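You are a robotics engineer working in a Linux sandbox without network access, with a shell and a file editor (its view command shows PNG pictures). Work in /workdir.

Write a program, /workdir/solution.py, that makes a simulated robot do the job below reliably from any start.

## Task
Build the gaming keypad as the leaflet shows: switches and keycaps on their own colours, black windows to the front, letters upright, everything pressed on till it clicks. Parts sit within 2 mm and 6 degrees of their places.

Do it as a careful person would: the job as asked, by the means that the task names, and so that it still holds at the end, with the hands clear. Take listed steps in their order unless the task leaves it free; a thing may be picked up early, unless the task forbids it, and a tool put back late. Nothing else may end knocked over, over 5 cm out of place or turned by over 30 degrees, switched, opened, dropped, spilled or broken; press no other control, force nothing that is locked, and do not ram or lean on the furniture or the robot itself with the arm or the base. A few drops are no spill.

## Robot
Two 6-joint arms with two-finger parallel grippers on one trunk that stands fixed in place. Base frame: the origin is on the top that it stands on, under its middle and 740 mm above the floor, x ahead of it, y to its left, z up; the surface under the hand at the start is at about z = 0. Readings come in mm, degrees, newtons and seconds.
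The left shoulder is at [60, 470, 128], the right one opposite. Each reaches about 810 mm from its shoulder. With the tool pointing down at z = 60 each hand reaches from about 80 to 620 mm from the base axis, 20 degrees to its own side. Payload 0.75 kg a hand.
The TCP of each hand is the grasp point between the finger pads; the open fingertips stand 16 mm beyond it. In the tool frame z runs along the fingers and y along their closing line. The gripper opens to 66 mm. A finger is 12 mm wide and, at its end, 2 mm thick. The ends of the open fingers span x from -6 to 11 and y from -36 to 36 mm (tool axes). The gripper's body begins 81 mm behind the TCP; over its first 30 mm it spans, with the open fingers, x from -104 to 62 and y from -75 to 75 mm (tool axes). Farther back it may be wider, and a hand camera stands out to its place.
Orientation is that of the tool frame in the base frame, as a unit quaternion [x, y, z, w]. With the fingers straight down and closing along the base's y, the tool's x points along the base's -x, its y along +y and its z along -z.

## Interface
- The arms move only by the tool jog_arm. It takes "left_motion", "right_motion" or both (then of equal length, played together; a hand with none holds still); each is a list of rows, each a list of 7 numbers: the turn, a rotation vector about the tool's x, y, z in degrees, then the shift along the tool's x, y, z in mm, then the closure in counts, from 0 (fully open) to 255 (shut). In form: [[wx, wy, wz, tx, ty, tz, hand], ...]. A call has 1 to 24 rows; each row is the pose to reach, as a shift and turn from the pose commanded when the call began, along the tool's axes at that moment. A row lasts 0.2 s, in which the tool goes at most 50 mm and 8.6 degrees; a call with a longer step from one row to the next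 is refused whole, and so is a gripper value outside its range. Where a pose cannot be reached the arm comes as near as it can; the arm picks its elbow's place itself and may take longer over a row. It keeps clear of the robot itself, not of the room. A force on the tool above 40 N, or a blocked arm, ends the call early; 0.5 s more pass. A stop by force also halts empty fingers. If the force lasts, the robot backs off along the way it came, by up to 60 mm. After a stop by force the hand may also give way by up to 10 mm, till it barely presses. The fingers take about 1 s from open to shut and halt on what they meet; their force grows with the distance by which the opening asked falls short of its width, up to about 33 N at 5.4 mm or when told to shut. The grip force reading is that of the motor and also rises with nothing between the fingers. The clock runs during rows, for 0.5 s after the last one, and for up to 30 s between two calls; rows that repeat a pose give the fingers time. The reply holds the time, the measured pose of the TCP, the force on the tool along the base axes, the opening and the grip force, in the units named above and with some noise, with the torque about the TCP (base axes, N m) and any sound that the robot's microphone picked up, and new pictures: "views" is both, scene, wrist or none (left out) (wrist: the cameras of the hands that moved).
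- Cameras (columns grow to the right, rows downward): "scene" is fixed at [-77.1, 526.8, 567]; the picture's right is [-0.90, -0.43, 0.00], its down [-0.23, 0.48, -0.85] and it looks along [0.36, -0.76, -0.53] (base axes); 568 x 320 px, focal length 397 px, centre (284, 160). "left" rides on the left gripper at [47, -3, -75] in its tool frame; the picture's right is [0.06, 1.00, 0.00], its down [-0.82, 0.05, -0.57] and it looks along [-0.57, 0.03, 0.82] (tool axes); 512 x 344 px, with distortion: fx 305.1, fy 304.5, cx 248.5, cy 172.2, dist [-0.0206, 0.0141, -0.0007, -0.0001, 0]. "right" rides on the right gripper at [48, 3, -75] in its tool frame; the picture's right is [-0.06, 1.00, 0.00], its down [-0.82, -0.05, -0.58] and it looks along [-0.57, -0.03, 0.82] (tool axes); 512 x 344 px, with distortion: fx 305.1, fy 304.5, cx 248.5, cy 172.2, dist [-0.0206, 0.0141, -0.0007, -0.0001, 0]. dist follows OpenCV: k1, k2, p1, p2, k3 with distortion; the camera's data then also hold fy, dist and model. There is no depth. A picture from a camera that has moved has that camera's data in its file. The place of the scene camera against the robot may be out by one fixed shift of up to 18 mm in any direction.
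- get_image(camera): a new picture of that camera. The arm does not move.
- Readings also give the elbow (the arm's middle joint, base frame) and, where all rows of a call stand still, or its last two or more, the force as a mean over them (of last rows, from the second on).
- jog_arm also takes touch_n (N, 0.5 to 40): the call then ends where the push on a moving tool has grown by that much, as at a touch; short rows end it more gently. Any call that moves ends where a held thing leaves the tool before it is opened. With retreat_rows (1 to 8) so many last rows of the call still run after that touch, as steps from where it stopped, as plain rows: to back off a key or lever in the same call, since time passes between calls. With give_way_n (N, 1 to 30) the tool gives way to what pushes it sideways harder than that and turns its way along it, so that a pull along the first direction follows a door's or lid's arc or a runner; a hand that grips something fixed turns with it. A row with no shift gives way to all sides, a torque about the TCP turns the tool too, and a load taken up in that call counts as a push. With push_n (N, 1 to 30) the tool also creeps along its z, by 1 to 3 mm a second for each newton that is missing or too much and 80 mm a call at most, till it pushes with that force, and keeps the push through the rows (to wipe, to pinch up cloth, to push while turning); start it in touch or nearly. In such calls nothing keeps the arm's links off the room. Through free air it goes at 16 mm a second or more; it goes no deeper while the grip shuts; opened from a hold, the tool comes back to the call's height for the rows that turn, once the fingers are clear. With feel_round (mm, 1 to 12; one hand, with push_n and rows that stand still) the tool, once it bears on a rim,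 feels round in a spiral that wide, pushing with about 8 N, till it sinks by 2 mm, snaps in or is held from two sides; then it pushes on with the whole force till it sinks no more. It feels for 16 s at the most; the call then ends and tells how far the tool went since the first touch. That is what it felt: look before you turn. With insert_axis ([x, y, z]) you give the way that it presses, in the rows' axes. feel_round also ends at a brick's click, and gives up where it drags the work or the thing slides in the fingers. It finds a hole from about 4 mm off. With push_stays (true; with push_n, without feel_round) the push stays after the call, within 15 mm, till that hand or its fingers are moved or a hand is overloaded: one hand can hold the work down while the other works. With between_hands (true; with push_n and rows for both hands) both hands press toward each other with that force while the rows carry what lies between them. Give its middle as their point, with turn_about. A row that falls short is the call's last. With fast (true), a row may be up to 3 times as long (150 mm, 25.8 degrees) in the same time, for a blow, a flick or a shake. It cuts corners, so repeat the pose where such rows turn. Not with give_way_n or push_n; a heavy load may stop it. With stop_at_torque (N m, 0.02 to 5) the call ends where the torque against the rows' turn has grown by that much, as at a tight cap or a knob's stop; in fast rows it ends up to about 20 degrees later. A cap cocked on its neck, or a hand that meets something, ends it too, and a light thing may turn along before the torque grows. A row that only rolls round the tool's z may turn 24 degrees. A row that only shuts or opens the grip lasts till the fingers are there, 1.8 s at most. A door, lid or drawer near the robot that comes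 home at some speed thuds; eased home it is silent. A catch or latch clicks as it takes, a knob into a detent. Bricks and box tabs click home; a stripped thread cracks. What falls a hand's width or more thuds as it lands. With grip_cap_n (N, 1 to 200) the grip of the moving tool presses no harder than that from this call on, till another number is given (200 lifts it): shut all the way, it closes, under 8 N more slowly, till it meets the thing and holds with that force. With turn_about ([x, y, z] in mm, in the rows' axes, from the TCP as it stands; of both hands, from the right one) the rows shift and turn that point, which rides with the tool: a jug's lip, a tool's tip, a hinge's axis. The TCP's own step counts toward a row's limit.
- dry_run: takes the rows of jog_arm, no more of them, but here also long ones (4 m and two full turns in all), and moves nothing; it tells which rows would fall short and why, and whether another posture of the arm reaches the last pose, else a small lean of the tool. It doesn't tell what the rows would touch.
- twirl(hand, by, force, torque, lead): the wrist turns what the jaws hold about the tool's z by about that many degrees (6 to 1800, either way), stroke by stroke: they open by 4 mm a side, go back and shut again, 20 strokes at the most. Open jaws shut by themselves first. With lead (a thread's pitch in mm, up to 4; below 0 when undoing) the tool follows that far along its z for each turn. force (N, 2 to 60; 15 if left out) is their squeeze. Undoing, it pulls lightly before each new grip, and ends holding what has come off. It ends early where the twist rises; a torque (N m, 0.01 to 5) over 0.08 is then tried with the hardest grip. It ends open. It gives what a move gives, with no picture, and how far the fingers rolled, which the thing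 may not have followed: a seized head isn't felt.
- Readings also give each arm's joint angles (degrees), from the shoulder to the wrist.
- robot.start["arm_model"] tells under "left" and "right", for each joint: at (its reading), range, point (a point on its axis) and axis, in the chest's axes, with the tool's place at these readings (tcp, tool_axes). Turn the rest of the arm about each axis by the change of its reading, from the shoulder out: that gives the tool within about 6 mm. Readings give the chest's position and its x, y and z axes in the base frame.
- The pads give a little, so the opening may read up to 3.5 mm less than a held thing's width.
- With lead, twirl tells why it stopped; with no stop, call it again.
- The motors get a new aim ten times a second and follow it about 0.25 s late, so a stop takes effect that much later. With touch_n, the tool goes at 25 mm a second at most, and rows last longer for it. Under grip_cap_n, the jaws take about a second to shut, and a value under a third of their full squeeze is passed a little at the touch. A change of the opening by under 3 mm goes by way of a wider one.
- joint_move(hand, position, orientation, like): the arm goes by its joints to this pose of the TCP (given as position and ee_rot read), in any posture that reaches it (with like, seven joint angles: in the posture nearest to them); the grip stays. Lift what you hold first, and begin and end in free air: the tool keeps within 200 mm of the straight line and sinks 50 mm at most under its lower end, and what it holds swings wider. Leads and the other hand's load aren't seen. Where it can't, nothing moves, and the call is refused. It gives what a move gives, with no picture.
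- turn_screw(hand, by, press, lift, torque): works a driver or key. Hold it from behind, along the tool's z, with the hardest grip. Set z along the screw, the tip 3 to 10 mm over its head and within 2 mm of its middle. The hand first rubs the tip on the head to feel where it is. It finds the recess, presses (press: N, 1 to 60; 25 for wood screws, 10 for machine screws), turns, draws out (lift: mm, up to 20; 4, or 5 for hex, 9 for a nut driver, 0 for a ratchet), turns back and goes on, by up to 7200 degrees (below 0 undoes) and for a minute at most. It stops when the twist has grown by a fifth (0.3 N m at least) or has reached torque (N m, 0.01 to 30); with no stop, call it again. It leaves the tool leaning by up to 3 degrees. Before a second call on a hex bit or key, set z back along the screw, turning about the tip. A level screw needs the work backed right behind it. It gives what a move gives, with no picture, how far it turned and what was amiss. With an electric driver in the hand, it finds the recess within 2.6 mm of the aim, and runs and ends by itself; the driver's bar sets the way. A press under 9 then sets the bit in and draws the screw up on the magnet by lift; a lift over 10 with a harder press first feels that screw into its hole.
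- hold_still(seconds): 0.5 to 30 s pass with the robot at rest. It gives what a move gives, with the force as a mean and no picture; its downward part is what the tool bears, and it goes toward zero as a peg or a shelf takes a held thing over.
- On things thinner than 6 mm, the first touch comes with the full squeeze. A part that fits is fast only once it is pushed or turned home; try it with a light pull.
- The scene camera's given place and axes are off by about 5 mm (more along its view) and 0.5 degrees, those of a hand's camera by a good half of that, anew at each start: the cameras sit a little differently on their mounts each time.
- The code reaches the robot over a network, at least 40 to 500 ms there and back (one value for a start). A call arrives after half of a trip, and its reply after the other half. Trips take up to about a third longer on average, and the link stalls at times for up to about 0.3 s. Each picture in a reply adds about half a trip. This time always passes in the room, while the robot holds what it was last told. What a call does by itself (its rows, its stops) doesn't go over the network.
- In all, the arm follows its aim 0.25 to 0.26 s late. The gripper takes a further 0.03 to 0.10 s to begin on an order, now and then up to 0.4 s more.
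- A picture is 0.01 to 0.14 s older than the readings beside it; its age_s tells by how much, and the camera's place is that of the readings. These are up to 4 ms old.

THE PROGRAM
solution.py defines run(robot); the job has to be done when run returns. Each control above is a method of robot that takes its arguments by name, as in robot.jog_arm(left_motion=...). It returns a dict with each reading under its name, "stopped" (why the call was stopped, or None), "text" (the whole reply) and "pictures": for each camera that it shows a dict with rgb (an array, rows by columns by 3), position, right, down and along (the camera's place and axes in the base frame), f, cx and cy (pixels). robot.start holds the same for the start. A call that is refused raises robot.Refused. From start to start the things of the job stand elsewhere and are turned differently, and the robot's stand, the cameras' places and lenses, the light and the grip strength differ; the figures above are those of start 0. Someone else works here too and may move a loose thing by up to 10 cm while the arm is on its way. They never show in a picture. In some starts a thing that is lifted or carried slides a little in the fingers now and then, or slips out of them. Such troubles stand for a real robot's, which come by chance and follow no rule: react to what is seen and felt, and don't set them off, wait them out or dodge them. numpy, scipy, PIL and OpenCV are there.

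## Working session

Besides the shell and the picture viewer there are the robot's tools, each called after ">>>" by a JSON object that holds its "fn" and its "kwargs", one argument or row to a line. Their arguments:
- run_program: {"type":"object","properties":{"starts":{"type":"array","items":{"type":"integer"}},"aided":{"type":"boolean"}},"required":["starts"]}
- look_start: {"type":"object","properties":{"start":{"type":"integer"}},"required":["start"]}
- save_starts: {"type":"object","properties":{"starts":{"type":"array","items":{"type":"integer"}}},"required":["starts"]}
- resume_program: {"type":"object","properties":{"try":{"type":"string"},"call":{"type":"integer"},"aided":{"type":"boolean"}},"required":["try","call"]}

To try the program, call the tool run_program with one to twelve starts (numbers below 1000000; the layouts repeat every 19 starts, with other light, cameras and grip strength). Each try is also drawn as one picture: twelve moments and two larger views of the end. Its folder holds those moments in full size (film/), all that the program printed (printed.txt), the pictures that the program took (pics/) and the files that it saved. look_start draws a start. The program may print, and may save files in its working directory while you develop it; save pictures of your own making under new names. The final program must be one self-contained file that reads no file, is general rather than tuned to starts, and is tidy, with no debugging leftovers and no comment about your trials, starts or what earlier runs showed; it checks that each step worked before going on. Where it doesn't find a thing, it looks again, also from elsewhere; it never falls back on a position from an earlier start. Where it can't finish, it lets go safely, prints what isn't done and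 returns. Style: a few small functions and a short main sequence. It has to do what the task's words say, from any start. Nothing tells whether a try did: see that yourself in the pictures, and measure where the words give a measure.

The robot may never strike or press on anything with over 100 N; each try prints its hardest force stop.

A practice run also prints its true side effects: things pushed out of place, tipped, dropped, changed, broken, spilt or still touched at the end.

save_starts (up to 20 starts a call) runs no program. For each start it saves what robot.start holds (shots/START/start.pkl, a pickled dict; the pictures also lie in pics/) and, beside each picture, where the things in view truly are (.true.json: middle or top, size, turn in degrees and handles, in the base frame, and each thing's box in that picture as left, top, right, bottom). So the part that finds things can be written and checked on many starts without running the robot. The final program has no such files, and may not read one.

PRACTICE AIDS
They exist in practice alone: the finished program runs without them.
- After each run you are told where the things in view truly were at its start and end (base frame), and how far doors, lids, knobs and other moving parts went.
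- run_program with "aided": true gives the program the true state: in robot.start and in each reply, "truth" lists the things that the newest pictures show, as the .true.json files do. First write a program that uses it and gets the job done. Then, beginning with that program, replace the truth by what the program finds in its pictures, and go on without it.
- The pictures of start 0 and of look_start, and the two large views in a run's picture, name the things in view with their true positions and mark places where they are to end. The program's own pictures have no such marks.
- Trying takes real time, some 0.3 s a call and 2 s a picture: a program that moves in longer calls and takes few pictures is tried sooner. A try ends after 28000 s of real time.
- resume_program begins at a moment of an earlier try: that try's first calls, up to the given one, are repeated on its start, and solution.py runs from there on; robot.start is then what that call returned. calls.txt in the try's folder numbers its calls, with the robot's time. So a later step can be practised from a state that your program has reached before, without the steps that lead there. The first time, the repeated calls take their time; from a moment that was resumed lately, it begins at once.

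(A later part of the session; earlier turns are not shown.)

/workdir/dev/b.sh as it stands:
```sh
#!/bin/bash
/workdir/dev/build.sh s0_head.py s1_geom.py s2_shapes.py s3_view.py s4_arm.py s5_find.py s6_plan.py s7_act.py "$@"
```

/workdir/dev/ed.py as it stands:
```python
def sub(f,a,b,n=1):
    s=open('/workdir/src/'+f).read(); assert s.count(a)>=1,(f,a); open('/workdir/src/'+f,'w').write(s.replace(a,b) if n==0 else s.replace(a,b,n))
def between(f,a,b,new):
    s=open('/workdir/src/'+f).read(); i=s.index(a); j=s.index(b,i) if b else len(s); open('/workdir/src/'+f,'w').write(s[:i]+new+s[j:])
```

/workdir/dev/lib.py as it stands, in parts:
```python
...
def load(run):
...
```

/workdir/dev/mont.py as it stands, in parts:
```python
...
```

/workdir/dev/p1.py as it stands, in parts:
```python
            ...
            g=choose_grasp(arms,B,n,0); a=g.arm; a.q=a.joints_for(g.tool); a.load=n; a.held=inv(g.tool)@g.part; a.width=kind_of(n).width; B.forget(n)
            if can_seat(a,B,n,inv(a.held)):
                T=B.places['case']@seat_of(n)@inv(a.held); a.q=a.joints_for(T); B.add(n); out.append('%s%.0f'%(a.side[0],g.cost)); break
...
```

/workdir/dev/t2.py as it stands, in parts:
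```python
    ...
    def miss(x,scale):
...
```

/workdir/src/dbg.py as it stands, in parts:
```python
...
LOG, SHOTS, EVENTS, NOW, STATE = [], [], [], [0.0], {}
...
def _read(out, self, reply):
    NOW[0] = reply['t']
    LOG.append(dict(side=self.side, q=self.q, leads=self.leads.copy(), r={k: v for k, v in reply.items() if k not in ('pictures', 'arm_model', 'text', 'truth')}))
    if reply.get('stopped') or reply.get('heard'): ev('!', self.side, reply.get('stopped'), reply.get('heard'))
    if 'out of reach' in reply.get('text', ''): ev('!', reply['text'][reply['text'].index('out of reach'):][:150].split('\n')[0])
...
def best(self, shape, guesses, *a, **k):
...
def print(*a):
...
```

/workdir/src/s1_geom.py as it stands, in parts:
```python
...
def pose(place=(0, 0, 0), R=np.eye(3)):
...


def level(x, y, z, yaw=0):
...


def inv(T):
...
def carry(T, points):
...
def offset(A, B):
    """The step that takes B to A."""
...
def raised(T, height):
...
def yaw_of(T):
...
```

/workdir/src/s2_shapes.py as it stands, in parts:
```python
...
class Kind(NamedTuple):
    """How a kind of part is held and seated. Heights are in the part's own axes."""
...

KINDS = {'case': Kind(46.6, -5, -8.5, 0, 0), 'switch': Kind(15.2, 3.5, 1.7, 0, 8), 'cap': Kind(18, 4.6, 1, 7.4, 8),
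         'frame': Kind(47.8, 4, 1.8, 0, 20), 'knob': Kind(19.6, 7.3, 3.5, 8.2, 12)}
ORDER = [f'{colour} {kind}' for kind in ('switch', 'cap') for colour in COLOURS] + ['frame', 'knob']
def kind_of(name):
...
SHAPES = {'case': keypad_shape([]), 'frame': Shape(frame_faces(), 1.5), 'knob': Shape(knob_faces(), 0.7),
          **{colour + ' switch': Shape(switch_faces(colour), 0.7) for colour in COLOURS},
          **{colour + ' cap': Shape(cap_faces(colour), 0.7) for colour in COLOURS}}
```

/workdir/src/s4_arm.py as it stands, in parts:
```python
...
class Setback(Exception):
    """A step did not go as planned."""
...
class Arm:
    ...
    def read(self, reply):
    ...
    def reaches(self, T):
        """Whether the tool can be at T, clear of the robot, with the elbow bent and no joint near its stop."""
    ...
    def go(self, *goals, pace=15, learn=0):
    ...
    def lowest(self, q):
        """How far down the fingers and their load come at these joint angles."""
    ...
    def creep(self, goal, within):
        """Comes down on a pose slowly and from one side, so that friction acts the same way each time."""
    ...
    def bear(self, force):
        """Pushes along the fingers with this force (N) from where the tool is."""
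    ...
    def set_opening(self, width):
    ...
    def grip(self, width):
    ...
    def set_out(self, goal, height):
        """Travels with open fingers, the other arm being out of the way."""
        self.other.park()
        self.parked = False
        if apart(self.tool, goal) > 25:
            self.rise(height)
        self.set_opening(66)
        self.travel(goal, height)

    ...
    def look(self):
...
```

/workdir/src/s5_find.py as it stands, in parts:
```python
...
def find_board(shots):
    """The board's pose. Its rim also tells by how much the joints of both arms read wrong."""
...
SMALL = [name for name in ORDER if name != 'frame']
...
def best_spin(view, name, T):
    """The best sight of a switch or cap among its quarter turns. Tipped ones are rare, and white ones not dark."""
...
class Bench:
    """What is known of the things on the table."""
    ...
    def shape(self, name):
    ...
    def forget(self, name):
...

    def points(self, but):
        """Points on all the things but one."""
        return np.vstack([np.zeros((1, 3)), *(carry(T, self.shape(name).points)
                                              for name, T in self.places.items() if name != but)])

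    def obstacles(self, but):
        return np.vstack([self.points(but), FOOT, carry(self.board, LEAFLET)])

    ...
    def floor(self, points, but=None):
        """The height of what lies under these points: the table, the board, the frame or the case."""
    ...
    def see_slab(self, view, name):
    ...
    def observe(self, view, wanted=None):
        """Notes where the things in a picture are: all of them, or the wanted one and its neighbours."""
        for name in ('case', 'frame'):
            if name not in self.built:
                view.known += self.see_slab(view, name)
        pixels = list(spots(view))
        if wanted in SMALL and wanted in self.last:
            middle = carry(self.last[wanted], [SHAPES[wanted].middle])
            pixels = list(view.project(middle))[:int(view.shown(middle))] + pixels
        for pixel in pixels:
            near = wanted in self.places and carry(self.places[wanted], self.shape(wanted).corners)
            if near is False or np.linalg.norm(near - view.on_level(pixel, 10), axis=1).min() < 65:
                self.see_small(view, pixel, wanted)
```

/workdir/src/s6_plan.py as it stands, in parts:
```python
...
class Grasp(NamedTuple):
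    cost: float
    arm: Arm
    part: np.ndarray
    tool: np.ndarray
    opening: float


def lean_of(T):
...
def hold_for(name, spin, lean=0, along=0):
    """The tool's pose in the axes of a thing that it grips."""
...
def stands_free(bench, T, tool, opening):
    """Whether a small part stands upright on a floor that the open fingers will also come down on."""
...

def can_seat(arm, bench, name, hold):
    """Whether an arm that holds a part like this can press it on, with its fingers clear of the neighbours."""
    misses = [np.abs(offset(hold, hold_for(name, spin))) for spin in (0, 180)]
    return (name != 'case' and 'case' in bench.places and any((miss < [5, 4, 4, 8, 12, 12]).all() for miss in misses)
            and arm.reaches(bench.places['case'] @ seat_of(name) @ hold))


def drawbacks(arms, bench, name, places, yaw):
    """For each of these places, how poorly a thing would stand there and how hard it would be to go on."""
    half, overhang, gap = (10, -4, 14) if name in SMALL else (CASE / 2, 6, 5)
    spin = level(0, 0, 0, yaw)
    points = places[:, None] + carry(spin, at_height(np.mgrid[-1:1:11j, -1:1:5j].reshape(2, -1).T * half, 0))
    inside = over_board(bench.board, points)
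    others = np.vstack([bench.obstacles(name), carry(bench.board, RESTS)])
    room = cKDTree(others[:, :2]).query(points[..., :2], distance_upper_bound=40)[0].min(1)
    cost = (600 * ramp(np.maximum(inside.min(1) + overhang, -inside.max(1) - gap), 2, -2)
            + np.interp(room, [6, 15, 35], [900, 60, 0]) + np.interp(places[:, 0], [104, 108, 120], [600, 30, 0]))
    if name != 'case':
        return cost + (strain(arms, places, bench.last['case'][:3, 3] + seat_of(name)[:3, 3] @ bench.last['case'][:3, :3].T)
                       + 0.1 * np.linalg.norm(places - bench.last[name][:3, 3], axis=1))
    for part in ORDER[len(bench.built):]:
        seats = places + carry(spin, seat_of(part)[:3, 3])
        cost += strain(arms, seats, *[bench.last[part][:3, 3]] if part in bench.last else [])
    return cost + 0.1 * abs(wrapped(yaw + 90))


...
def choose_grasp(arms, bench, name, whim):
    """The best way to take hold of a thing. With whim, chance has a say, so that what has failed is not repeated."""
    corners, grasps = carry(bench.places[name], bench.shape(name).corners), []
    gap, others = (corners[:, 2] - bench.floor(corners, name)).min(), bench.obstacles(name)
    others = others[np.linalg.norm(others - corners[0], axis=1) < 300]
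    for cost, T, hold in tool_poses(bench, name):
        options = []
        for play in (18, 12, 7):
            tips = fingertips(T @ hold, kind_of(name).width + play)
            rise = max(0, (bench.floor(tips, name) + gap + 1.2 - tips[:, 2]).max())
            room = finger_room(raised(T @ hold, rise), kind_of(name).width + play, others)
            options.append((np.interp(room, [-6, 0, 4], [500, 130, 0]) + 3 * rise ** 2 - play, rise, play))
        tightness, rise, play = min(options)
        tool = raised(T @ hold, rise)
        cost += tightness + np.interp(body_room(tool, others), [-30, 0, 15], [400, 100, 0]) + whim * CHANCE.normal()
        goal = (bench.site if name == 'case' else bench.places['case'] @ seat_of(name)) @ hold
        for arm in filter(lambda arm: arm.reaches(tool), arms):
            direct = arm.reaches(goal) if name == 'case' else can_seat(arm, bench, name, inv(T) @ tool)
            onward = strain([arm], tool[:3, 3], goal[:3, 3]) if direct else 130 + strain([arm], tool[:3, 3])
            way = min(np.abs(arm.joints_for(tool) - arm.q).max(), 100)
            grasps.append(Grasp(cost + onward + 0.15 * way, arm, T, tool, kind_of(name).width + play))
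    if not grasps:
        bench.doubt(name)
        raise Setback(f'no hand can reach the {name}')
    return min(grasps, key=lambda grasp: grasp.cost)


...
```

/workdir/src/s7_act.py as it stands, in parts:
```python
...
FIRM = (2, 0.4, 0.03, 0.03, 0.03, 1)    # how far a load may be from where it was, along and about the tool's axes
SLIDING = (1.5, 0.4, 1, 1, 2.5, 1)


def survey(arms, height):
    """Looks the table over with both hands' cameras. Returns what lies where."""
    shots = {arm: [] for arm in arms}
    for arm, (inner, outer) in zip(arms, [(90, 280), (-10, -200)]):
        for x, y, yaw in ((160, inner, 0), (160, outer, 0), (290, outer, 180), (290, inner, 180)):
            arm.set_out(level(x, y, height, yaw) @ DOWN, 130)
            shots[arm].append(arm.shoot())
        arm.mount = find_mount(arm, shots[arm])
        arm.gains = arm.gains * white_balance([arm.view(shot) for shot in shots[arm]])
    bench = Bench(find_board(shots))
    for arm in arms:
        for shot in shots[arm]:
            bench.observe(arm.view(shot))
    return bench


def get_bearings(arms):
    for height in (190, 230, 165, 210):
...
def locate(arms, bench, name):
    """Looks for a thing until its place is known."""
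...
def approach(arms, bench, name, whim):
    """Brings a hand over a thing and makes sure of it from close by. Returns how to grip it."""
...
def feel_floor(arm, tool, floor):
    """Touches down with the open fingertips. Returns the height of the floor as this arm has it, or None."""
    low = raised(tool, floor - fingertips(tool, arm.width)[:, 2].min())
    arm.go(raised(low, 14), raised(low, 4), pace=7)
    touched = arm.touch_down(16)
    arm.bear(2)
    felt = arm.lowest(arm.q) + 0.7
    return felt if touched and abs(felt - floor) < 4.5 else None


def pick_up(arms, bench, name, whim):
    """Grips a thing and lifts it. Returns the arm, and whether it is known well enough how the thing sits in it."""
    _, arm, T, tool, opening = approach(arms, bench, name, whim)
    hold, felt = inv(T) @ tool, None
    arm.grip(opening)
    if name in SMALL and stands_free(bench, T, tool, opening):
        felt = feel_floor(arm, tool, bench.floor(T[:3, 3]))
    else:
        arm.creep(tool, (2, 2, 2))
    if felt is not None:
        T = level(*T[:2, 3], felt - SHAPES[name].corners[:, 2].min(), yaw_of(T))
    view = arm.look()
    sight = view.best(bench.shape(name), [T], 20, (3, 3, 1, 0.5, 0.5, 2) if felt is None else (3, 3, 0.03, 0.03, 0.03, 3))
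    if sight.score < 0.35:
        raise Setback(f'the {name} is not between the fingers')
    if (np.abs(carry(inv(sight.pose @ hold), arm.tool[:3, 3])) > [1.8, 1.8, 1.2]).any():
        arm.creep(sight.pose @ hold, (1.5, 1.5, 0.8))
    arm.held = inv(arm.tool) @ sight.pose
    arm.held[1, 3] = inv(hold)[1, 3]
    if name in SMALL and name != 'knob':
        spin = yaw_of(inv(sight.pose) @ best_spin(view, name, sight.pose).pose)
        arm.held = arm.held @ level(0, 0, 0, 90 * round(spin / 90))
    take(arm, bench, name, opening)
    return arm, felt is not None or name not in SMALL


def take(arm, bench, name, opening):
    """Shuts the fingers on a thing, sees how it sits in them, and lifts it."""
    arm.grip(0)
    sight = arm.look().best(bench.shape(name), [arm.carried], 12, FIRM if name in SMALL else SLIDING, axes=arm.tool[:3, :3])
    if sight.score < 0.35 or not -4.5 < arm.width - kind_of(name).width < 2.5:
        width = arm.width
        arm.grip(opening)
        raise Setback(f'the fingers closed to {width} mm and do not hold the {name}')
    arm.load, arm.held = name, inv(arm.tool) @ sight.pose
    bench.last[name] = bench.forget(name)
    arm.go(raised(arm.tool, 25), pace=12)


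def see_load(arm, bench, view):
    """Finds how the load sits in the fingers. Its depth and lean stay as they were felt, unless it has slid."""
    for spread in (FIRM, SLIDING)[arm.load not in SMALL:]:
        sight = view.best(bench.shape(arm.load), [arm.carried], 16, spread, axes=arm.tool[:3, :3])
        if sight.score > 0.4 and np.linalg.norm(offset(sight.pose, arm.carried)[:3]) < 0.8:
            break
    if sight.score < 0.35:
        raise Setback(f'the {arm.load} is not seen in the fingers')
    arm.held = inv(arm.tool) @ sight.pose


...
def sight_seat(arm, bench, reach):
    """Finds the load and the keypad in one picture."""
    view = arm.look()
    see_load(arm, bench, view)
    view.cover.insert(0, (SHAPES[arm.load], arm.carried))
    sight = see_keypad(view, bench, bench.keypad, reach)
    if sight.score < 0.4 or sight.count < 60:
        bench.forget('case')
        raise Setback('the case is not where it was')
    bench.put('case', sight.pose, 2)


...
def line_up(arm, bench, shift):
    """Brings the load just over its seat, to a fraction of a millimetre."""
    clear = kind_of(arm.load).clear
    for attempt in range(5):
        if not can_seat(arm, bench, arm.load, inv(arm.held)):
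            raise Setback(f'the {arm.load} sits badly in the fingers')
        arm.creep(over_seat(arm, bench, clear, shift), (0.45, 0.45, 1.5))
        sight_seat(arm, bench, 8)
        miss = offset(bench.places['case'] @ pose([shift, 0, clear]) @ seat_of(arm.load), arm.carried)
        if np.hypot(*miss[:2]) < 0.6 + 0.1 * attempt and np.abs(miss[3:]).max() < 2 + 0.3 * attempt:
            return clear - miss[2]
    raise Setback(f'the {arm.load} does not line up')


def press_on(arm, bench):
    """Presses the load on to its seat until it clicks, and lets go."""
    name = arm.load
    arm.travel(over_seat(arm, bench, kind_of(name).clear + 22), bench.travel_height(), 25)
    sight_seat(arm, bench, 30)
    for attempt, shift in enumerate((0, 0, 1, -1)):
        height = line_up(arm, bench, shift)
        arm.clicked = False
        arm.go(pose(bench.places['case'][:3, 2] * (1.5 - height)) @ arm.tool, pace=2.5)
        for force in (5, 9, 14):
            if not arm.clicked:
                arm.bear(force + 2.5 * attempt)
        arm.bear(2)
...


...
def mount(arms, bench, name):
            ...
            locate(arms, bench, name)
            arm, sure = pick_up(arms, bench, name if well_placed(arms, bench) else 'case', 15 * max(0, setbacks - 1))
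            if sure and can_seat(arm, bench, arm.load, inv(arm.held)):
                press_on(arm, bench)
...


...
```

```bash
cd /workdir; n=$(grep -n "===== frame" runs/021_start145/events.txt | cut -d: -f1); sed -n "$((n)),$((n+14))p" runs/021_start145/events.txt | cut -c1-130; n=$(grep -n "pop" runs/021_start140/events.txt | cut -d: -f1); sed -n "$((n-9)),$((n+16))p" runs/021_start140/events.txt | cut -c1-130; python3 dev/presses.py 21 20 | grep -E "^frf" | cut -c1-150
```

```text
 789.7 ===== frame
 789.7 grasp frame right [313.1 8.6 32.8 y91.0 t0.3] cost -6 open 66
 792.6 #81 call 362 right [310.8 7.8 86.3 y91.3 t0.6] w 66.0
 792.6     fit keypad [206.5 15.1 20.4 y-89.3 t1.2] 0.60/398 
 792.6     fit frame [311.9 6.5 13.2 y-89.3 t1.5] 0.77/226 
 792.6 grasp frame right [311.4 9.2 31.1 y90.7 t1.5] cost -5 open 66
 794.7   grip 65.8 66.0
 798.1   creep [-0.9 -0.7  0.2] calls 1
 798.1 #82 call 365 right [312.1 10.2 30.9 y90.7 t1.4] w 66.0
 798.1     fit frame [311.6 6.8 13.8 y-89.3 t0.8] 0.52/309 [-0.3  0.3  0.5 -0.6  0.5 -0. ]
 800.4   grip 0.0 47.0
 800.4 #83 call 367 right [311.7 8.4 28.3 y90.9 t0.8] w 47.0
 800.4     fit frame [311.9 6.6 13.7 y-89.2 t0.5] 0.50/289 [-0.   1.8  2.5  0.6  0.1 -0.1]
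 802.8     took [ 1.2 -0.1 -3.2  0.3  0.2  0.1]
 805.9 #84 call 370 right [205.4 14.6 77.3 y91.8 t0.7] w 47.0
 290.9   creep [-0.2  0.3 -1.4] calls 2
 290.9 #31 call 127 left [112.6 20.3 43.4 y-90.4 t0.5] w 14.6
 290.9     fit green switch [112.8 21.5 26.6 y-89.0 t0.2] 0.64/200 [ 0.   0.  -0.  -0.   0.   0.1]
 290.9     held [-1.9 -0.2 -0.9  0.1 -0.4 -1.4]
 290.9     fit keypad [112.8 9.4 17.3 y-89.1 t0.2] 0.74/502 [ 0.2 -0.2  0.8 -0.2  0.1  0.1]
 290.9     rel [-0.1  0.2  9.3  0.3  0.2  0.1]
 294.2   bear 5.0 [-1.6, -1.6, 1.7] [0.  0.2 2.3]
 295.3 ! left None snap
 295.3   bear 9.0 [0.1, -4.0, 6.1] [ 0.1 -0.1 -0.5]
 296.6 ! left None pop
 296.6   bear 2 [-1.7, 0.4, 1.1] [-0.   0.  -0.7]
 305.1   creep [-0.4  0.  -0.4] calls 2
 305.1 #32 call 135 left [112.5 19.9 42.5 y-90.4 t0.4] w 14.6
 305.1     fit green switch [112.6 21.0 25.7 y-88.8 t0.2] 0.64/199 [-0.  -0.  -0.  -0.   0.   0.2]
 305.1     held [-1.9 -0.2 -0.9  0.1 -0.4 -1.5]
 305.1     fit keypad [112.7 9.8 17.0 y-89.1 t0.2] 0.74/500 [-0.   0.5  0.5 -0.2 -0.1  0. ]
 305.1     rel [ 0.9  0.1  8.7 -0.2  0.2  0.3]
 316.3   creep [ 0.1 -0.5  0.2] calls 3
 316.3 #33 call 139 left [111.9 20.9 41.6 y-90.8 t0.8] w 14.6
 316.3     fit green switch [112.1 21.9 24.8 y-89.1 t0.4] 0.67/204 [ 0.  -0.1 -0.  -0.   0.   0.1]
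 316.3     held [-2.  -0.2 -0.9  0.1 -0.4 -1.7]
 316.3     fit keypad [112.6 9.6 17.4 y-89.2 t0.2] 0.74/512 [-0.1 -0.2  0.9 -0.2 -0.1 -0.1]
 316.3     rel [-0.3 -0.3  7.5  0.1 -0.1  0.1]
 319.4   bear 7.5 [0.9, -2.7, 2.0] [ 0.1 -0.1  1.6]
 320.7   bear 11.5 [-0.6, -0.6, 11.2] [ 0.1 -0.2 -0.7]
 322.2   bear 16.5 [0.3, -0.3, 16.7] [ 0.1 -0.3 -0.8]
frf  h-0.7,-0.4 [2x -0.5,-0.3 2.2 1.2 SNAP -0.7] 42s
frf  h-0.1,-0.6 [2x -0.0,0.1 1.4 SNAP -0.4] 56s
frf  h0.4,-0.3 [2x -0.2,-0.2 1.6 SNAP 0.9] 48s
frf  h0.6,-0.4 [2x 0.2,-0.0 SNAP 0.2] 30s
frf  h-2.1,-0.9 < the case is not where> shelf < the case is not to be> < the case is not to be> < the case is not to be> < the case is not to be> < t
frf  h0.1,-0.2 slid-0.3,3.0,-1 [2x -0.0,-0.1 1.2 SNAP 0.4] 46s
frf  h1.5,0.0 [3x 0.1,-0.6 3.7 3.6 3.3] [2x 0.0,-0.3 SNAP -0.1] 76s
frf  h0.5,-0.2 [2x 0.4,-0.3 1.5 SNAP 0.1] 48s
frf  h0.7,0.5 [2x 0.0,0.2 1.1 SNAP 0.1] 35s
frf  h1.2,-3.2 [2x -0.5,0.3 2.8 1.8 1.7] [2x 0.3,-0.2 1.8 1.8 1.5] [1x 1.0,0.6 4.2 3.2 3.2] [2x -1.5,0.4 2.3 2.2 1.6] < the frame does not cl> shelf h
frf  h1.3,-1.5 [2x 0.2,0.4 1.7 SNAP 0.7] home(0.1 -0.4 0.2|-1 -0 -0) 44s
frf  h-0.2,-0.6 [3x 0.1,-0.3 2.0 1.0 SNAP -0.3] home(0.6 0.1 -0.1|1 -0 -0) 56s
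frf  h-1.0,0.7 [4x 0.1,-0.4 2.4 0.8 SNAP -0.4] home(0.3 0.0 0.0|1 -0 1) 92s
```

```bash
cd /workdir; cat > /tmp/t.py <<'EOF'
exec(open('/workdir/dev/lib.py').read())
import collections
out=collections.defaultdict(list)
for st in (125,134,136,137,138,139,140,141,142,145):
    D=load('21:%d'%st); L=D['log']
    for a,b,c in zip(L[2:],L[3:],L[4:]):
        s=b['side']
        if a['side']==s and a['r'][s+'_width']-b['r'][s+'_width']>5 and b['r'][s+'_gripper_force']>15 and np.abs(a['aim']-b['aim']).max()<1e-6:
            d=np.array(b['r'][s+'_position'])-a['r'][s+'_position']
            out[round(b['r'][s+'_width']/4)].append((d[2],np.hypot(*d[:2])))
for k,v in sorted(out.items()):
    print(k*4,len(v)); print(' '.join('%.1f(%.0f)'%x for x in sorted(v)))
EOF
python3 /tmp/t.py
```

```text
Traceback (most recent call last):
  File "/tmp/t.py", line 8, in <module>
    if a['side']==s and a['r'][s+'_width']-b['r'][s+'_width']>5 and b['r'][s+'_gripper_force']>15 and np.abs(a['aim']-b['aim']).max()<1e-6:
                                                                                                                      ~^^^^^^^
KeyError: 'aim'
```

```bash
cd /workdir; sed -i "s/ and np.abs(a\['aim'\]-b\['aim'\]).max()<1e-6//" /tmp/t.py; python3 /tmp/t.py
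```

```text
0 1
-0.1(2)
12 7
-1.0(0) -0.7(0) -0.7(2) -0.4(1) -0.2(0) -0.2(1) 0.2(1)
16 99
-2.7(2) -2.6(2) -2.5(1) -2.2(2) -1.9(1) -1.9(1) -1.7(1) -1.7(2) -1.6(1) -1.6(1) -1.6(2) -1.5(1) -1.5(1) -1.4(0) -1.4(1) -1.4(1) -1.3(1) -1.3(1) -1.3(1) -1.3(2) -1.3(1) -1.2(1) -1.2(1) -1.2(1) -1.2(1) -1.1(1) -1.1(0) -1.1(1) -1.1(1) -1.0(1) -1.0(1) -1.0(1) -1.0(1) -0.9(0) -0.9(1) -0.9(0) -0.9(1) -0.9(1) -0.8(1) -0.8(1) -0.8(1) -0.8(0) -0.8(1) -0.7(0) -0.7(1) -0.7(1) -0.7(0) -0.7(0) -0.7(0) -0.7(1) -0.7(1) -0.7(1) -0.7(1) -0.6(1) -0.6(0) -0.6(1) -0.5(0) -0.5(0) -0.5(0) -0.5(0) -0.5(0) -0.5(0) -0.5(1) -0.5(1) -0.5(1) -0.5(1) -0.5(1) -0.5(1) -0.5(1) -0.5(1) -0.5(1) -0.5(1) -0.4(0) -0.4(0) -0.4(0) -0.4(0) -0.4(1) -0.4(1) -0.3(0) -0.3(0) -0.3(0) -0.3(0) -0.3(0) -0.3(0) -0.3(0) -0.3(0) -0.3(0) -0.3(0) -0.3(1) -0.3(1) -0.3(1) -0.3(1) -0.3(0) -0.3(0) -0.3(1) -0.2(1) -0.2(0) -0.2(1) -0.1(0)
20 10
-1.1(0) -1.0(1) -0.9(1) -0.8(0) -0.8(1) -0.4(0) -0.4(0) -0.4(0) -0.3(1) -0.1(0)
48 22
-2.7(2) -2.5(1) -1.2(1) -1.2(1) -1.0(2) -0.9(1) -0.8(0) -0.8(1) -0.8(1) -0.8(1) -0.6(0) -0.5(0) -0.5(1) -0.5(2) -0.3(0) -0.3(0) -0.3(0) -0.3(0) -0.2(0) -0.2(0) -0.2(1) 0.9(2)
```

```bash
cd /workdir; cat > /tmp/e.py <<'EOF'
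exec(open('/workdir/dev/ed.py').read())
between('s2_shapes.py',"KINDS = {","ORDER =","""KINDS = {'case': Kind(46.6, -5, -8.5, 0, 0), 'switch': Kind(15.2, 3.5, 2.6, 0, 8), 'cap': Kind(18, 4.6, 1.4, 7.4, 8),
         'frame': Kind(47.8, 4, 2.6, 0, 20), 'knob': Kind(19.6, 7.3, 3.8, 8.2, 12)}
""")
sub('s7_act.py',"felt = arm.lowest(arm.q) + 0.7","felt = arm.lowest(arm.q)")
between('s7_act.py',"def pick_up(","def see_load(",'''def pick_up(arms, bench, name, whim):
    """Grips a thing and lifts it. Returns the arm, and whether the thing can go straight on to its seat."""
    _, arm, T, tool, opening, direct = approach(arms, bench, name, whim)
    hold, felt = inv(T) @ tool, None
    arm.grip(opening)
    if name in SMALL and stands_free(bench, T, tool, opening):
        felt = feel_floor(arm, tool, bench.floor(T[:3, 3]))
    else:
        arm.creep(tool, (2, 2, 2))
    if felt is not None:
        T = level(*T[:2, 3], felt - SHAPES[name].corners[:, 2].min(), yaw_of(T))
    view = arm.look()
    T, score, *_ = view.best(bench.shape(name), [T], 20, (3, 3, 1, 0.5, 0.5, 2) if felt is None else FLAT)
    if score < 0.35:
        raise Setback(f'the {name} is not between the fingers')
    if (np.abs(carry(inv(T @ hold), arm.tool[:3, 3])) > [1.8, 1.8, 1.2]).any():
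        arm.creep(T @ hold, (1.5, 1.5, 0.8))
    if name in SMALL and name != 'knob':
        T = T @ level(0, 0, 0, 90 * round(yaw_of(inv(T) @ best_spin(view, name, T).pose) / 90))
    take(arm, bench, name, T, opening)
    return arm, direct and name != 'case' and (felt is not None or name == 'frame') and sits_well(name, inv(arm.held))


def take(arm, bench, name, T, opening):
    """Shuts the fingers on a thing that stands at T, sees how it sits in them, and lifts it."""
    arm.bear(0)
    arm.grip(0)
    centred = arm.tool @ pose([0, -(inv(arm.tool) @ T)[1, 3], 0]) @ inv(arm.tool) @ T
    sight = arm.look().best(bench.shape(name), [centred], 12, FIRM if name in SMALL else SLIDING, axes=arm.tool[:3, :3])
    if sight.score < 0.35 or not -4.5 < arm.width - kind_of(name).width < 2.5:
        width = arm.width
        arm.grip(opening)
        raise Setback(f'the fingers closed to {width} mm and do not hold the {name}')
    arm.load, arm.held = name, inv(arm.tool) @ sight.pose
    bench.last[name] = bench.forget(name)
    arm.go(raised(arm.tool, 25), pace=12)


''')
sub('s7_act.py',"SLIDING = (1.5, 0.4, 1, 1, 2.5, 1)\n","SLIDING = (1.5, 0.4, 1, 1, 2.5, 1)\nFLAT = (3, 3, 0.03, 0.03, 0.03, 3)      # the same for a thing on a floor that has been felt, in base axes\n")
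sub('s7_act.py',"if not can_seat(arm, bench, arm.load, inv(arm.held)):","if not sits_well(arm.load, inv(arm.held)):")
sub('s7_act.py',"if sight.score < 0.4 or sight.count < 60:","if sight.score < 0.3 or sight.count < 60:")
sub('s7_act.py',"arm, sure = pick_up(","arm, ready = pick_up(")
sub('s7_act.py',"if sure and can_seat(arm, bench, arm.load, inv(arm.held)):","if ready:")
sub('s7_act.py','''    name = arm.load
    bench.last[name] = arm.carried
    tool = choose_shelf''','''    name = arm.load
    bench.last[name] = arm.carried
    if name != 'case':
        with suppress(Setback):
            locate(arms, bench, 'case')
    tool = choose_shelf''')
sub('s7_act.py','''    bench = Bench(find_board(shots))
    for arm in arms:
        for shot in shots[arm]:
            bench.observe(arm.view(shot))
''','''    bench = Bench(find_board(shots))
    for arm in arms:
        for shot in shots[arm]:
            bench.observe(arm.view(shot))
    for name in ('case', *ORDER):
        with suppress(Setback):
            locate(arms, bench, name)
''')
between('s6_plan.py',"def can_seat(","def drawbacks",'''def sits_well(name, hold):
    """Whether a part that is held like this can be pressed on, with the fingers clear of its neighbours."""
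    misses = [offset(hold, hold_for(name, spin)) for spin in (0, 180)]
    return any((np.abs(miss) < [5, 4, 4, 8, 12, 12]).all() and miss[2] > -2.5 for miss in misses)


''')
sub('s6_plan.py',"    opening: float\n","    opening: float\n    direct: bool    # whether it needs no new grip on the way\n")
sub('s6_plan.py',"direct = arm.reaches(goal) if name == 'case' else can_seat(arm, bench, name, inv(T) @ tool)",
 "direct = (name == 'case' or sits_well(name, inv(T) @ tool)) and arm.reaches(goal)")
sub('s6_plan.py',"tool, kind_of(name).width + play))","tool, kind_of(name).width + play, direct))")
sub('s4_arm.py','''        """Travels with open fingers, the other arm being out of the way."""''','''        """Travels, with open fingers if they are empty, the other arm being out of the way."""''')
sub('s4_arm.py',"        self.set_opening(66)\n","        self.set_opening(0 if self.load else 66)\n")
between('s5_find.py',"    def points(self, but):","    def obstacles",'''    def points(self, but):
        """Points on all the things but one. A case that is lost from sight may still be where it was."""
        places = {name: self.last[name] for name in self.last if name != but and name in ('case', *self.places)}
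        return np.vstack([np.zeros((1, 3)), *(carry(T, self.shape(name).points) for name, T in places.items())])

''')
sub('s5_find.py','''        for name in ('case', 'frame'):
            if name not in self.built:
                view.known += self.see_slab(view, name)
''','''        hand, frame = view.cover, [] if 'frame' in self.built else self.see_slab(view, 'frame')
        view.cover = frame + hand
        view.known, view.cover = self.see_slab(view, 'case') + frame, hand
''')
EOF
python3 /tmp/e.py; dev/b.sh dbg.py; sed -i 's/if can_seat(a,B,n,inv(a.held)):/if g.direct and n!="case":/' dev/p1.py; OMP_NUM_THREADS=1 python3 dev/p1.py 3
```

```text
built
3 (case l-7 [120 0 16 y-89 t0]) l-11 l-13 l-14 l-13 l-6 r1 r1 r-12 r-13 r-12 l-12 l-7 5s
```

```bash
cd /workdir; python3 - <<'EOF'
exec(open('/workdir/dev/ed.py').read())
sub('dbg.py',"    NOW[0] = reply['t']\n","    NOW[0] = reply['t']\n    if NOW[0] > 2200: raise KeyboardInterrupt('too long')\n")
EOF
dev/b.sh dbg.py; ls -la --time-style=full-iso runs/021_*/printed.txt | awk '{print $7,$9}'
```

```text
built
21:20:53.800432317 runs/021_start125/printed.txt
21:23:04.260440072 runs/021_start134/printed.txt
21:22:13.076437029 runs/021_start136/printed.txt
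21:23:06.820440224 runs/021_start137/printed.txt
22:20:37.100645319 runs/021_start138/printed.txt
21:21:01.112432751 runs/021_start139/printed.txt
21:24:20.428444599 runs/021_start140/printed.txt
21:21:14.720433560 runs/021_start141/printed.txt
21:19:28.480427245 runs/021_start142/printed.txt
21:27:05.400454406 runs/021_start145/printed.txt
```

>>> {"fn": "run_program", "kwargs": {
  "starts": [146,147,148,149,150,151,138,143]
}}

```text
start 146: the program ran to its end; ended at 798 s after 418 calls; force stops 0; side effects: none; picture: runs/022_start146/film.png
truly, at the start (base frame, mm): keypad case middle [74.0, 116.0, 17.0], turned 101.0 degrees; red key switch middle [183.0, 341.0, 14.0], turned -90.0 degrees; yellow key switch middle [230.0, 318.0, 14.0], turned -90.0 degrees; green key switch middle [183.0, 251.0, 14.0], turned -90.0 degrees; blue key switch middle [230.0, 273.0, 14.0], turned -90.0 degrees; white key switch middle [183.0, 296.0, 14.0], turned -90.0 degrees; red keycap middle [244.0, 13.0, 11.0], turned 24.0 degrees; yellow keycap middle [183.0, 31.0, 11.0], turned -90.0 degrees; green keycap middle [230.0, -36.0, 11.0], turned -90.0 degrees; blue keycap middle [183.0, -59.0, 11.0], turned -90.0 degrees; white keycap middle [183.0, -14.0, 11.0], turned -90.0 degrees; keypad top frame middle [282.0, 141.0, 17.0], turned -90.0 degrees; volume knob middle [250.0, -78.0, 14.0], turned -100.0 degrees; blue power lead middle [321.0, -376.0, 3.0]; yellow power lead middle [358.0, -452.0, 3.0]; modular power supply middle [260.0, -555.0, 76.0], turned -90.0 degrees
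truly, at the end (base frame, mm): keypad case middle [117.0, 0.0, 17.0], turned -90.0 degrees; red keycap middle [117.0, 50.0, 28.0], turned -90.0 degrees; yellow keycap middle [117.0, 31.0, 28.0], turned -90.0 degrees; green keycap middle [117.0, 12.0, 28.0], turned -90.0 degrees; blue keycap middle [117.0, -7.0, 28.0], turned -91.0 degrees; white keycap middle [117.0, -26.0, 28.0], turned -91.0 degrees; keypad top frame middle [117.0, 0.0, 20.0], turned -90.0 degrees; volume knob middle [117.0, -50.0, 32.0], turned -111.0 degrees; blue plug middle [179.0, -356.0, 6.0], turned 90.0 degrees; blue plug middle [179.0, -396.0, 6.0], turned 90.0 degrees; blue power lead middle [321.0, -376.0, 3.0]; yellow plug middle [179.0, -432.0, 6.0], turned 90.0 degrees; yellow plug middle [179.0, -472.0, 6.0], turned 90.0 degrees; modular power supply middle [260.0, -555.0, 76.0], turned -90.0 degrees; small beige work board middle [276.0, 154.0, 7.0], turned -90.0 degrees; yellow power lead middle [358.0, -452.0, 3.0]
551 blue cap: the blue cap is not where it was seen
798 the keypad is built
t 798 cpu 133 shots 95 calls 325

start 147: the program ran to its end; ended at 747 s after 406 calls; force stops 0; side effects: none; picture: runs/022_start147/film.png
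truly, at the start (base frame, mm): keypad case middle [136.0, 19.0, 21.0], turned 94.0 degrees; red key switch middle [175.0, 200.0, 14.0], turned -90.0 degrees; yellow key switch middle [222.0, 177.0, 14.0], turned -90.0 degrees; green key switch middle [175.0, 110.0, 14.0], turned -90.0 degrees; blue key switch middle [222.0, 132.0, 14.0], turned -90.0 degrees; white key switch middle [175.0, 155.0, 14.0], turned -90.0 degrees; red keycap middle [222.0, -132.0, 11.0], turned -90.0 degrees; yellow keycap middle [175.0, -110.0, 11.0], turned -90.0 degrees; green keycap middle [222.0, -177.0, 11.0], turned -90.0 degrees; blue keycap middle [175.0, -200.0, 11.0], turned -90.0 degrees; white keycap middle [175.0, -155.0, 11.0], turned -90.0 degrees; keypad top frame middle [274.0, 0.0, 17.0], turned -90.0 degrees; volume knob middle [210.0, 22.0, 14.0], turned 119.0 degrees; keypad leaflet middle [435.0, 6.0, 133.0], turned -89.0 degrees; small beige work board middle [230.0, 0.0, 7.0], turned -90.0 degrees; blue power lead middle [321.0, -526.0, 3.0]
truly, at the end (base frame, mm): keypad case middle [117.0, -10.0, 17.0], turned -90.0 degrees; green key switch middle [117.0, 2.0, 19.0], turned -90.0 degrees; blue key switch middle [117.0, -17.0, 19.0], turned -91.0 degrees; white key switch middle [117.0, -37.0, 19.0], turned -91.0 degrees; red keycap middle [117.0, 40.0, 28.0], turned -90.0 degrees; yellow keycap middle [117.0, 21.0, 28.0], turned -90.0 degrees; green keycap middle [117.0, 2.0, 28.0], turned -91.0 degrees; blue keycap middle [117.0, -17.0, 28.0], turned -91.0 degrees; white keycap middle [117.0, -37.0, 28.0], turned -91.0 degrees; keypad top frame middle [117.0, -10.0, 20.0], turned -91.0 degrees; volume knob middle [116.0, -60.0, 32.0], turned 119.0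 degrees; red t-shirt middle [413.0, 362.0, 44.0]; blue plug middle [179.0, -506.0, 6.0], turned 90.0 degrees; blue plug middle [179.0, -546.0, 6.0], turned 90.0 degrees; blue power lead middle [321.0, -526.0, 3.0]; yellow plug middle [179.0, -582.0, 6.0], turned 90.0 degrees
746 the keypad is built
t 746 cpu 128 shots 94 calls 314

start 148: the program ran to its end; ended at 795 s after 426 calls; force stops 0; side effects: none; picture: runs/022_start148/film.png
truly, at the start (base frame, mm): keypad case middle [169.0, 33.0, 22.0], turned -133.0 degrees; red key switch middle [175.0, 250.0, 14.0], turned -90.0 degrees; yellow key switch middle [222.0, 227.0, 14.0], turned -90.0 degrees; green key switch middle [175.0, 160.0, 14.0], turned -90.0 degrees; blue key switch middle [241.0, 179.0, 14.0], turned 74.0 degrees; white key switch middle [175.0, 205.0, 14.0], turned -90.0 degrees; red keycap middle [241.0, -70.0, 11.0], turned -62.0 degrees; yellow keycap middle [175.0, -60.0, 11.0], turned -90.0 degrees; green keycap middle [222.0, -127.0, 11.0], turned -90.0 degrees; blue keycap middle [175.0, -150.0, 11.0], turned -90.0 degrees; white keycap middle [175.0, -105.0, 11.0], turned -90.0 degrees; keypad top frame middle [274.0, 50.0, 17.0], turned -90.0 degrees; volume knob middle [138.0, -201.0, 8.0], turned -39.0 degrees; keypad leaflet middle [470.0, 44.0, 133.0], turned -84.0 degrees; small beige work board middle [230.0, 50.0, 7.0], turned -90.0 degrees; red t-shirt middle [413.0, 413.0, 44.0]
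truly, at the end (base frame, mm): keypad case middle [110.0, -6.0, 17.0], turned -90.0 degrees; red keycap middle [111.0, 44.0, 28.0], turned -91.0 degrees; yellow keycap middle [110.0, 25.0, 28.0], turned -90.0 degrees; green keycap middle [110.0, 6.0, 28.0], turned -90.0 degrees; blue keycap middle [110.0, -13.0, 28.0], turned -92.0 degrees; white keycap middle [110.0, -32.0, 28.0], turned -92.0 degrees; keypad top frame middle [110.0, -6.0, 20.0], turned -90.0 degrees; volume knob middle [110.0, -56.0, 32.0], turned -24.0 degrees; blue plug middle [179.0, -456.0, 6.0], turned 90.0 degrees; red t-shirt middle [413.0, 413.0, 44.0]; blue plug middle [179.0, -496.0, 6.0], turned 90.0 degrees; blue power lead middle [321.0, -476.0, 3.0]; yellow plug middle [179.0, -532.0, 6.0], turned 90.0 degrees; yellow plug middle [179.0, -572.0, 6.0], turned 90.0 degrees; yellow power lead middle [359.0, -552.0, 3.0]; small beige work board middle [230.0, 50.0, 7.0], turned -90.0 degrees
262 blue switch: stopped in row 24 (left hand): the held thing left the tool; the commanded pose is now the measured one
795 the keypad is built
t 795 cpu 129 shots 98 calls 330

start 149: the program ran to its end; ended at 2203 s after 598 calls; force stops 0; side effects: none; picture: runs/022_start149/film.png
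truly, at the start (base frame, mm): keypad case middle [209.0, 90.0, 22.0], turned -35.0 degrees; red key switch middle [208.0, 302.0, 14.0], turned -43.0 degrees; yellow key switch middle [272.0, 280.0, 14.0], turned -91.0 degrees; green key switch middle [224.0, 214.0, 14.0], turned -91.0 degrees; blue key switch middle [271.0, 235.0, 14.0], turned -91.0 degrees; white key switch middle [225.0, 259.0, 14.0], turned -91.0 degrees; red keycap middle [266.0, -29.0, 11.0], turned -91.0 degrees; yellow keycap middle [200.0, 0.0, 11.0], turned -105.0 degrees; green keycap middle [265.0, -74.0, 11.0], turned -91.0 degrees; blue keycap middle [217.0, -96.0, 11.0], turned -91.0 degrees; white keycap middle [218.0, -51.0, 11.0], turned -91.0 degrees; keypad top frame middle [321.0, 102.0, 17.0], turned -91.0 degrees; volume knob middle [136.0, -145.0, 8.0], turned -3.0 degrees; keypad leaflet middle [511.0, 118.0, 133.0], turned -81.0 degrees; small beige work board middle [277.0, 103.0, 7.0], turned -91.0 degrees; red t-shirt middle [463.0, 463.0, 44.0]
truly, at the end (base frame, mm): keypad case middle [118.0, 4.0, 17.0], turned -91.0 degrees; red key switch middle [119.0, 54.0, 19.0], turned -92.0 degrees; yellow key switch middle [119.0, 33.0, 21.0], turned 4.0 degrees; green key switch middle [224.0, 214.0, 14.0], turned -91.0 degrees; blue key switch middle [271.0, 235.0, 14.0], turned -91.0 degrees; white key switch middle [225.0, 259.0, 14.0], turned -91.0 degrees; red keycap middle [266.0, -29.0, 11.0], turned -91.0 degrees; yellow keycap middle [200.0, 0.0, 11.0], turned -105.0 degrees; green keycap middle [265.0, -74.0, 11.0], turned -91.0 degrees; blue keycap middle [217.0, -96.0, 11.0], turned -91.0 degrees; white keycap middle [218.0, -51.0, 11.0], turned -91.0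 degrees; keypad top frame middle [321.0, 102.0, 17.0], turned -91.0 degrees; volume knob middle [136.0, -145.0, 8.0], turned -3.0 degrees; small beige work board middle [277.0, 103.0, 7.0], turned -91.0 degrees; blue plug middle [229.0, -406.0, 6.0], turned 90.0 degrees; blue plug middle [229.0, -446.0, 6.0], turned 90.0 degrees
205 yellow switch: stopped in row 9 (left hand): the held thing left the tool; the commanded pose is now the measured one
267 yellow switch: no hand can reach the yellow switch
319 yellow switch: no hand can reach the yellow switch
366 yellow switch: no hand can reach the yellow switch
414 yellow switch: no hand can reach the yellow switch
800 yellow switch: the yellow switch is not to be seen
1188 yellow switch: the yellow switch is not to be seen
1566 yellow switch: the yellow switch is not to be seen
1953 yellow switch: the yellow switch is not to be seen
^^^^^^^^^^^^^
  File "solution.py", line 1498, in _read
    if NOW[0] > 2200: raise KeyboardInterrupt('too long')
                      ^^^^^^^^^^^^^^^^^^^^^^^^^^^^^^^^^^^
KeyboardInterrupt: too long

t 2203 cpu 910 shots 206 calls 393

start 150: the program ran to its end; ended at 727 s after 375 calls; force stops 0; side effects: none; picture: runs/022_start150/film.png
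truly, at the start (base frame, mm): keypad case middle [96.0, 235.0, 17.0], turned -160.0 degrees; red key switch middle [184.0, 144.0, 14.0], turned -95.0 degrees; yellow key switch middle [229.0, 117.0, 14.0], turned -95.0 degrees; green key switch middle [177.0, 54.0, 14.0], turned -95.0 degrees; blue key switch middle [226.0, 73.0, 14.0], turned -95.0 degrees; white key switch middle [192.0, 104.0, 14.0], turned -126.0 degrees; red keycap middle [205.0, -191.0, 11.0], turned -95.0 degrees; yellow keycap middle [160.0, -165.0, 11.0], turned -95.0 degrees; green keycap middle [201.0, -235.0, 11.0], turned -95.0 degrees; blue keycap middle [153.0, -255.0, 11.0], turned -95.0 degrees; white keycap middle [156.0, -210.0, 11.0], turned -95.0 degrees; keypad top frame middle [267.0, -63.0, 17.0], turned -95.0 degrees; volume knob middle [170.0, -131.0, 14.0], turned -141.0 degrees; keypad leaflet middle [479.0, -103.0, 133.0], turned -89.0 degrees; small beige work board middle [223.0, -60.0, 7.0], turned -95.0 degrees; red t-shirt middle [413.0, 312.0, 44.0]
truly, at the end (base frame, mm): keypad case middle [110.0, -35.0, 17.0], turned -95.0 degrees; green key switch middle [111.0, -24.0, 19.0], turned -94.0 degrees; blue key switch middle [110.0, -43.0, 19.0], turned -96.0 degrees; white key switch middle [108.0, -61.0, 19.0], turned -95.0 degrees; red keycap middle [114.0, 14.0, 28.0], turned -95.0 degrees; yellow keycap middle [113.0, -5.0, 28.0], turned -95.0 degrees; green keycap middle [111.0, -24.0, 28.0], turned -95.0 degrees; blue keycap middle [110.0, -43.0, 28.0], turned -95.0 degrees; white keycap middle [108.0, -61.0, 28.0], turned -95.0 degrees; keypad top frame middle [110.0, -35.0, 20.0], turned -95.0 degrees; volume knob middle [106.0, -85.0, 32.0],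 turned -129.0 degrees; red t-shirt middle [413.0, 312.0, 44.0]; blue power lead middle [321.0, -576.0, 3.0]; small beige work board middle [223.0, -60.0, 7.0], turned -95.0 degrees; keypad leaflet middle [479.0, -103.0, 133.0], turned -89.0 degrees; yellow power lead middle [358.0, -652.0, 3.0]
726 the keypad is built
t 726 cpu 108 shots 89 calls 288

start 151: the program ran to its end; ended at 842 s after 419 calls; force stops 0; side effects: none; picture: runs/022_start151/film.png
truly, at the start (base frame, mm): keypad case middle [111.0, -28.0, 17.0], turned -100.0 degrees; red key switch middle [223.0, 309.0, 14.0], turned -91.0 degrees; yellow key switch middle [270.0, 285.0, 14.0], turned -91.0 degrees; green key switch middle [222.0, 219.0, 14.0], turned -91.0 degrees; blue key switch middle [269.0, 240.0, 14.0], turned -91.0 degrees; white key switch middle [223.0, 264.0, 14.0], turned -91.0 degrees; red keycap middle [266.0, -24.0, 11.0], turned -91.0 degrees; yellow keycap middle [219.0, -1.0, 11.0], turned -91.0 degrees; green keycap middle [265.0, -69.0, 11.0], turned -91.0 degrees; blue keycap middle [218.0, -91.0, 11.0], turned -91.0 degrees; white keycap middle [218.0, -46.0, 11.0], turned -91.0 degrees; keypad top frame middle [320.0, 108.0, 17.0], turned -91.0 degrees; volume knob middle [127.0, -186.0, 8.0], turned -159.0 degrees; keypad leaflet middle [523.0, 132.0, 133.0], turned -91.0 degrees; small beige work board middle [276.0, 108.0, 7.0], turned -91.0 degrees; blue power lead middle [371.0, -426.0, 3.0]
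truly, at the end (base frame, mm): keypad case middle [124.0, 5.0, 17.0], turned -91.0 degrees; blue key switch middle [124.0, -2.0, 19.0], turned -92.0 degrees; red keycap middle [124.0, 55.0, 28.0], turned -89.0 degrees; yellow keycap middle [124.0, 36.0, 28.0], turned -91.0 degrees; green keycap middle [124.0, 17.0, 28.0], turned -90.0 degrees; blue keycap middle [124.0, -2.0, 28.0], turned -91.0 degrees; white keycap middle [124.0, -21.0, 28.0], turned -93.0 degrees; keypad top frame middle [124.0, 5.0, 20.0], turned -90.0 degrees; volume knob middle [123.0, -45.0, 32.0], turned -145.0 degrees; blue plug middle [229.0, -406.0, 6.0], turned 90.0 degrees; blue plug middle [229.0, -446.0, 6.0], turned 90.0 degrees; yellow plug middle [229.0, -482.0, 6.0], turned 90.0 degrees; blue power lead middle [371.0, -426.0, 3.0]; yellow plug middle [229.0, -522.0, 6.0], turned 90.0 degrees; small beige work board middle [276.0, 108.0, 7.0], turned -91.0 degrees; red t-shirt middle [463.0, 462.0, 44.0]
352 white switch: stopped in row 17 (left hand): the held thing left the tool; the commanded pose is now the measured one
734 frame: stopped in row 5 (left hand): the held thing left the tool; the commanded pose is now the measured one
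842 the keypad is built
t 842 cpu 137 shots 99 calls 322

start 138: the program ran to its end; ended at 1088 s after 476 calls; force stops 0; side effects: none; picture: runs/022_start138/film.png
truly, at the start (base frame, mm): keypad case middle [98.0, 152.0, 17.0], turned 110.0 degrees; red key switch middle [225.0, 300.0, 14.0], turned -90.0 degrees; yellow key switch middle [272.0, 277.0, 14.0], turned -90.0 degrees; green key switch middle [220.0, 192.0, 14.0], turned 96.0 degrees; blue key switch middle [272.0, 232.0, 14.0], turned -90.0 degrees; white key switch middle [225.0, 255.0, 14.0], turned -90.0 degrees; red keycap middle [272.0, -32.0, 11.0], turned -90.0 degrees; yellow keycap middle [231.0, -1.0, 11.0], turned -139.0 degrees; green keycap middle [272.0, -77.0, 11.0], turned -90.0 degrees; blue keycap middle [225.0, -100.0, 11.0], turned -90.0 degrees; white keycap middle [225.0, -55.0, 11.0], turned -90.0 degrees; keypad top frame middle [324.0, 100.0, 17.0], turned -90.0 degrees; volume knob middle [335.0, -45.0, 14.0], turned -33.0 degrees; red t-shirt middle [463.0, 463.0, 44.0]; keypad leaflet middle [492.0, 99.0, 133.0], turned -88.0 degrees; small beige work board middle [280.0, 100.0, 7.0], turned -90.0 degrees
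truly, at the end (base frame, mm): keypad case middle [117.0, 4.0, 17.0], turned -94.0 degrees; red keycap middle [120.0, 54.0, 28.0], turned -91.0 degrees; yellow keycap middle [119.0, 35.0, 28.0], turned -93.0 degrees; green keycap middle [118.0, 16.0, 28.0], turned -93.0 degrees; blue keycap middle [117.0, -3.0, 28.0], turned -94.0 degrees; white keycap middle [115.0, -22.0, 28.0], turned -94.0 degrees; keypad top frame middle [117.0, 4.0, 20.0], turned -94.0 degrees; volume knob middle [114.0, -46.0, 32.0], turned -65.0 degrees; blue plug middle [229.0, -406.0, 6.0], turned 90.0 degrees; blue plug middle [229.0, -446.0, 6.0], turned 90.0 degrees; yellow plug middle [229.0, -482.0, 6.0], turned 90.0 degrees; blue power lead middle [371.0, -426.0, 3.0]; yellow plug middle [229.0, -522.0, 6.0], turned 90.0 degrees; red t-shirt middle [463.0, 463.0, 44.0]; small beige work board middle [280.0, 100.0, 7.0], turned -90.0 degrees; modular power supply middle [310.0, -605.0, 76.0], turned -90.0 degrees
119 red switch: stopped in row 9 (left hand): the held thing left the tool; the commanded pose is now the measured one
781 white cap: stopped in row 8 (right hand): the held thing left the tool; the commanded pose is now the measured one
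825 white cap: it has slipped out of the fingers
826 clearing the hand: stopped in row 1 (right hand): the held thing left the tool; the commanded pose is now the measured one
1088 the keypad is built
t 1088 cpu 133 shots 104 calls 374

start 143: the program ran to its end; ended at 1085 s after 516 calls; force stops 0; side effects: none; picture: runs/022_start143/film.png
truly, at the start (base frame, mm): keypad case middle [97.0, 131.0, 17.0], turned -12.0 degrees; red key switch middle [232.0, 260.0, 14.0], turned -92.0 degrees; yellow key switch middle [278.0, 236.0, 14.0], turned -92.0 degrees; green key switch middle [229.0, 170.0, 14.0], turned -92.0 degrees; blue key switch middle [281.0, 181.0, 14.0], turned 125.0 degrees; white key switch middle [238.0, 210.0, 14.0], turned -175.0 degrees; red keycap middle [269.0, -73.0, 11.0], turned -92.0 degrees; yellow keycap middle [223.0, -50.0, 11.0], turned -92.0 degrees; green keycap middle [267.0, -118.0, 11.0], turned -92.0 degrees; blue keycap middle [210.0, -128.0, 11.0], turned 101.0 degrees; white keycap middle [221.0, -95.0, 11.0], turned -92.0 degrees; keypad top frame middle [325.0, 57.0, 17.0], turned -92.0 degrees; volume knob middle [368.0, -64.0, 10.0], turned 87.0 degrees; small beige work board middle [281.0, 59.0, 7.0], turned -92.0 degrees; keypad leaflet middle [520.0, 47.0, 133.0], turned -88.0 degrees; red t-shirt middle [463.0, 413.0, 44.0]
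truly, at the end (base frame, mm): keypad case middle [111.0, -1.0, 17.0], turned -91.0 degrees; red keycap middle [113.0, 49.0, 28.0], turned -91.0 degrees; yellow keycap middle [112.0, 30.0, 28.0], turned -92.0 degrees; green keycap middle [112.0, 11.0, 28.0], turned -92.0 degrees; blue keycap middle [111.0, -8.0, 28.0], turned -91.0 degrees; white keycap middle [111.0, -27.0, 28.0], turned -92.0 degrees; keypad top frame middle [111.0, -1.0, 20.0], turned -92.0 degrees; volume knob middle [110.0, -51.0, 32.0], turned 48.0 degrees; blue plug middle [229.0, -496.0, 6.0], turned 90.0 degrees; yellow plug middle [229.0, -532.0, 6.0], turned 90.0 degrees; blue power lead middle [371.0, -476.0, 3.0]; red t-shirt middle [463.0, 413.0, 44.0]; yellow plug middle [229.0, -572.0, 6.0], turned 90.0 degrees; small beige work board middle [281.0, 59.0, 7.0], turned -92.0 degrees; yellow power lead middle [409.0, -552.0, 3.0]; modular power supply middle [310.0, -655.0, 76.0], turned -90.0 degrees
236 red switch: stopped in row 8 (left hand): the held thing left the tool; the commanded pose is now the measured one
938 knob: the knob is not where it was seen
997 knob: the right arm cannot get there
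1004 knob: the right arm cannot get there
1005 clearing the hand: the right arm cannot get there
1085 the keypad is built
t 1085 cpu 190 shots 116 calls 402
```

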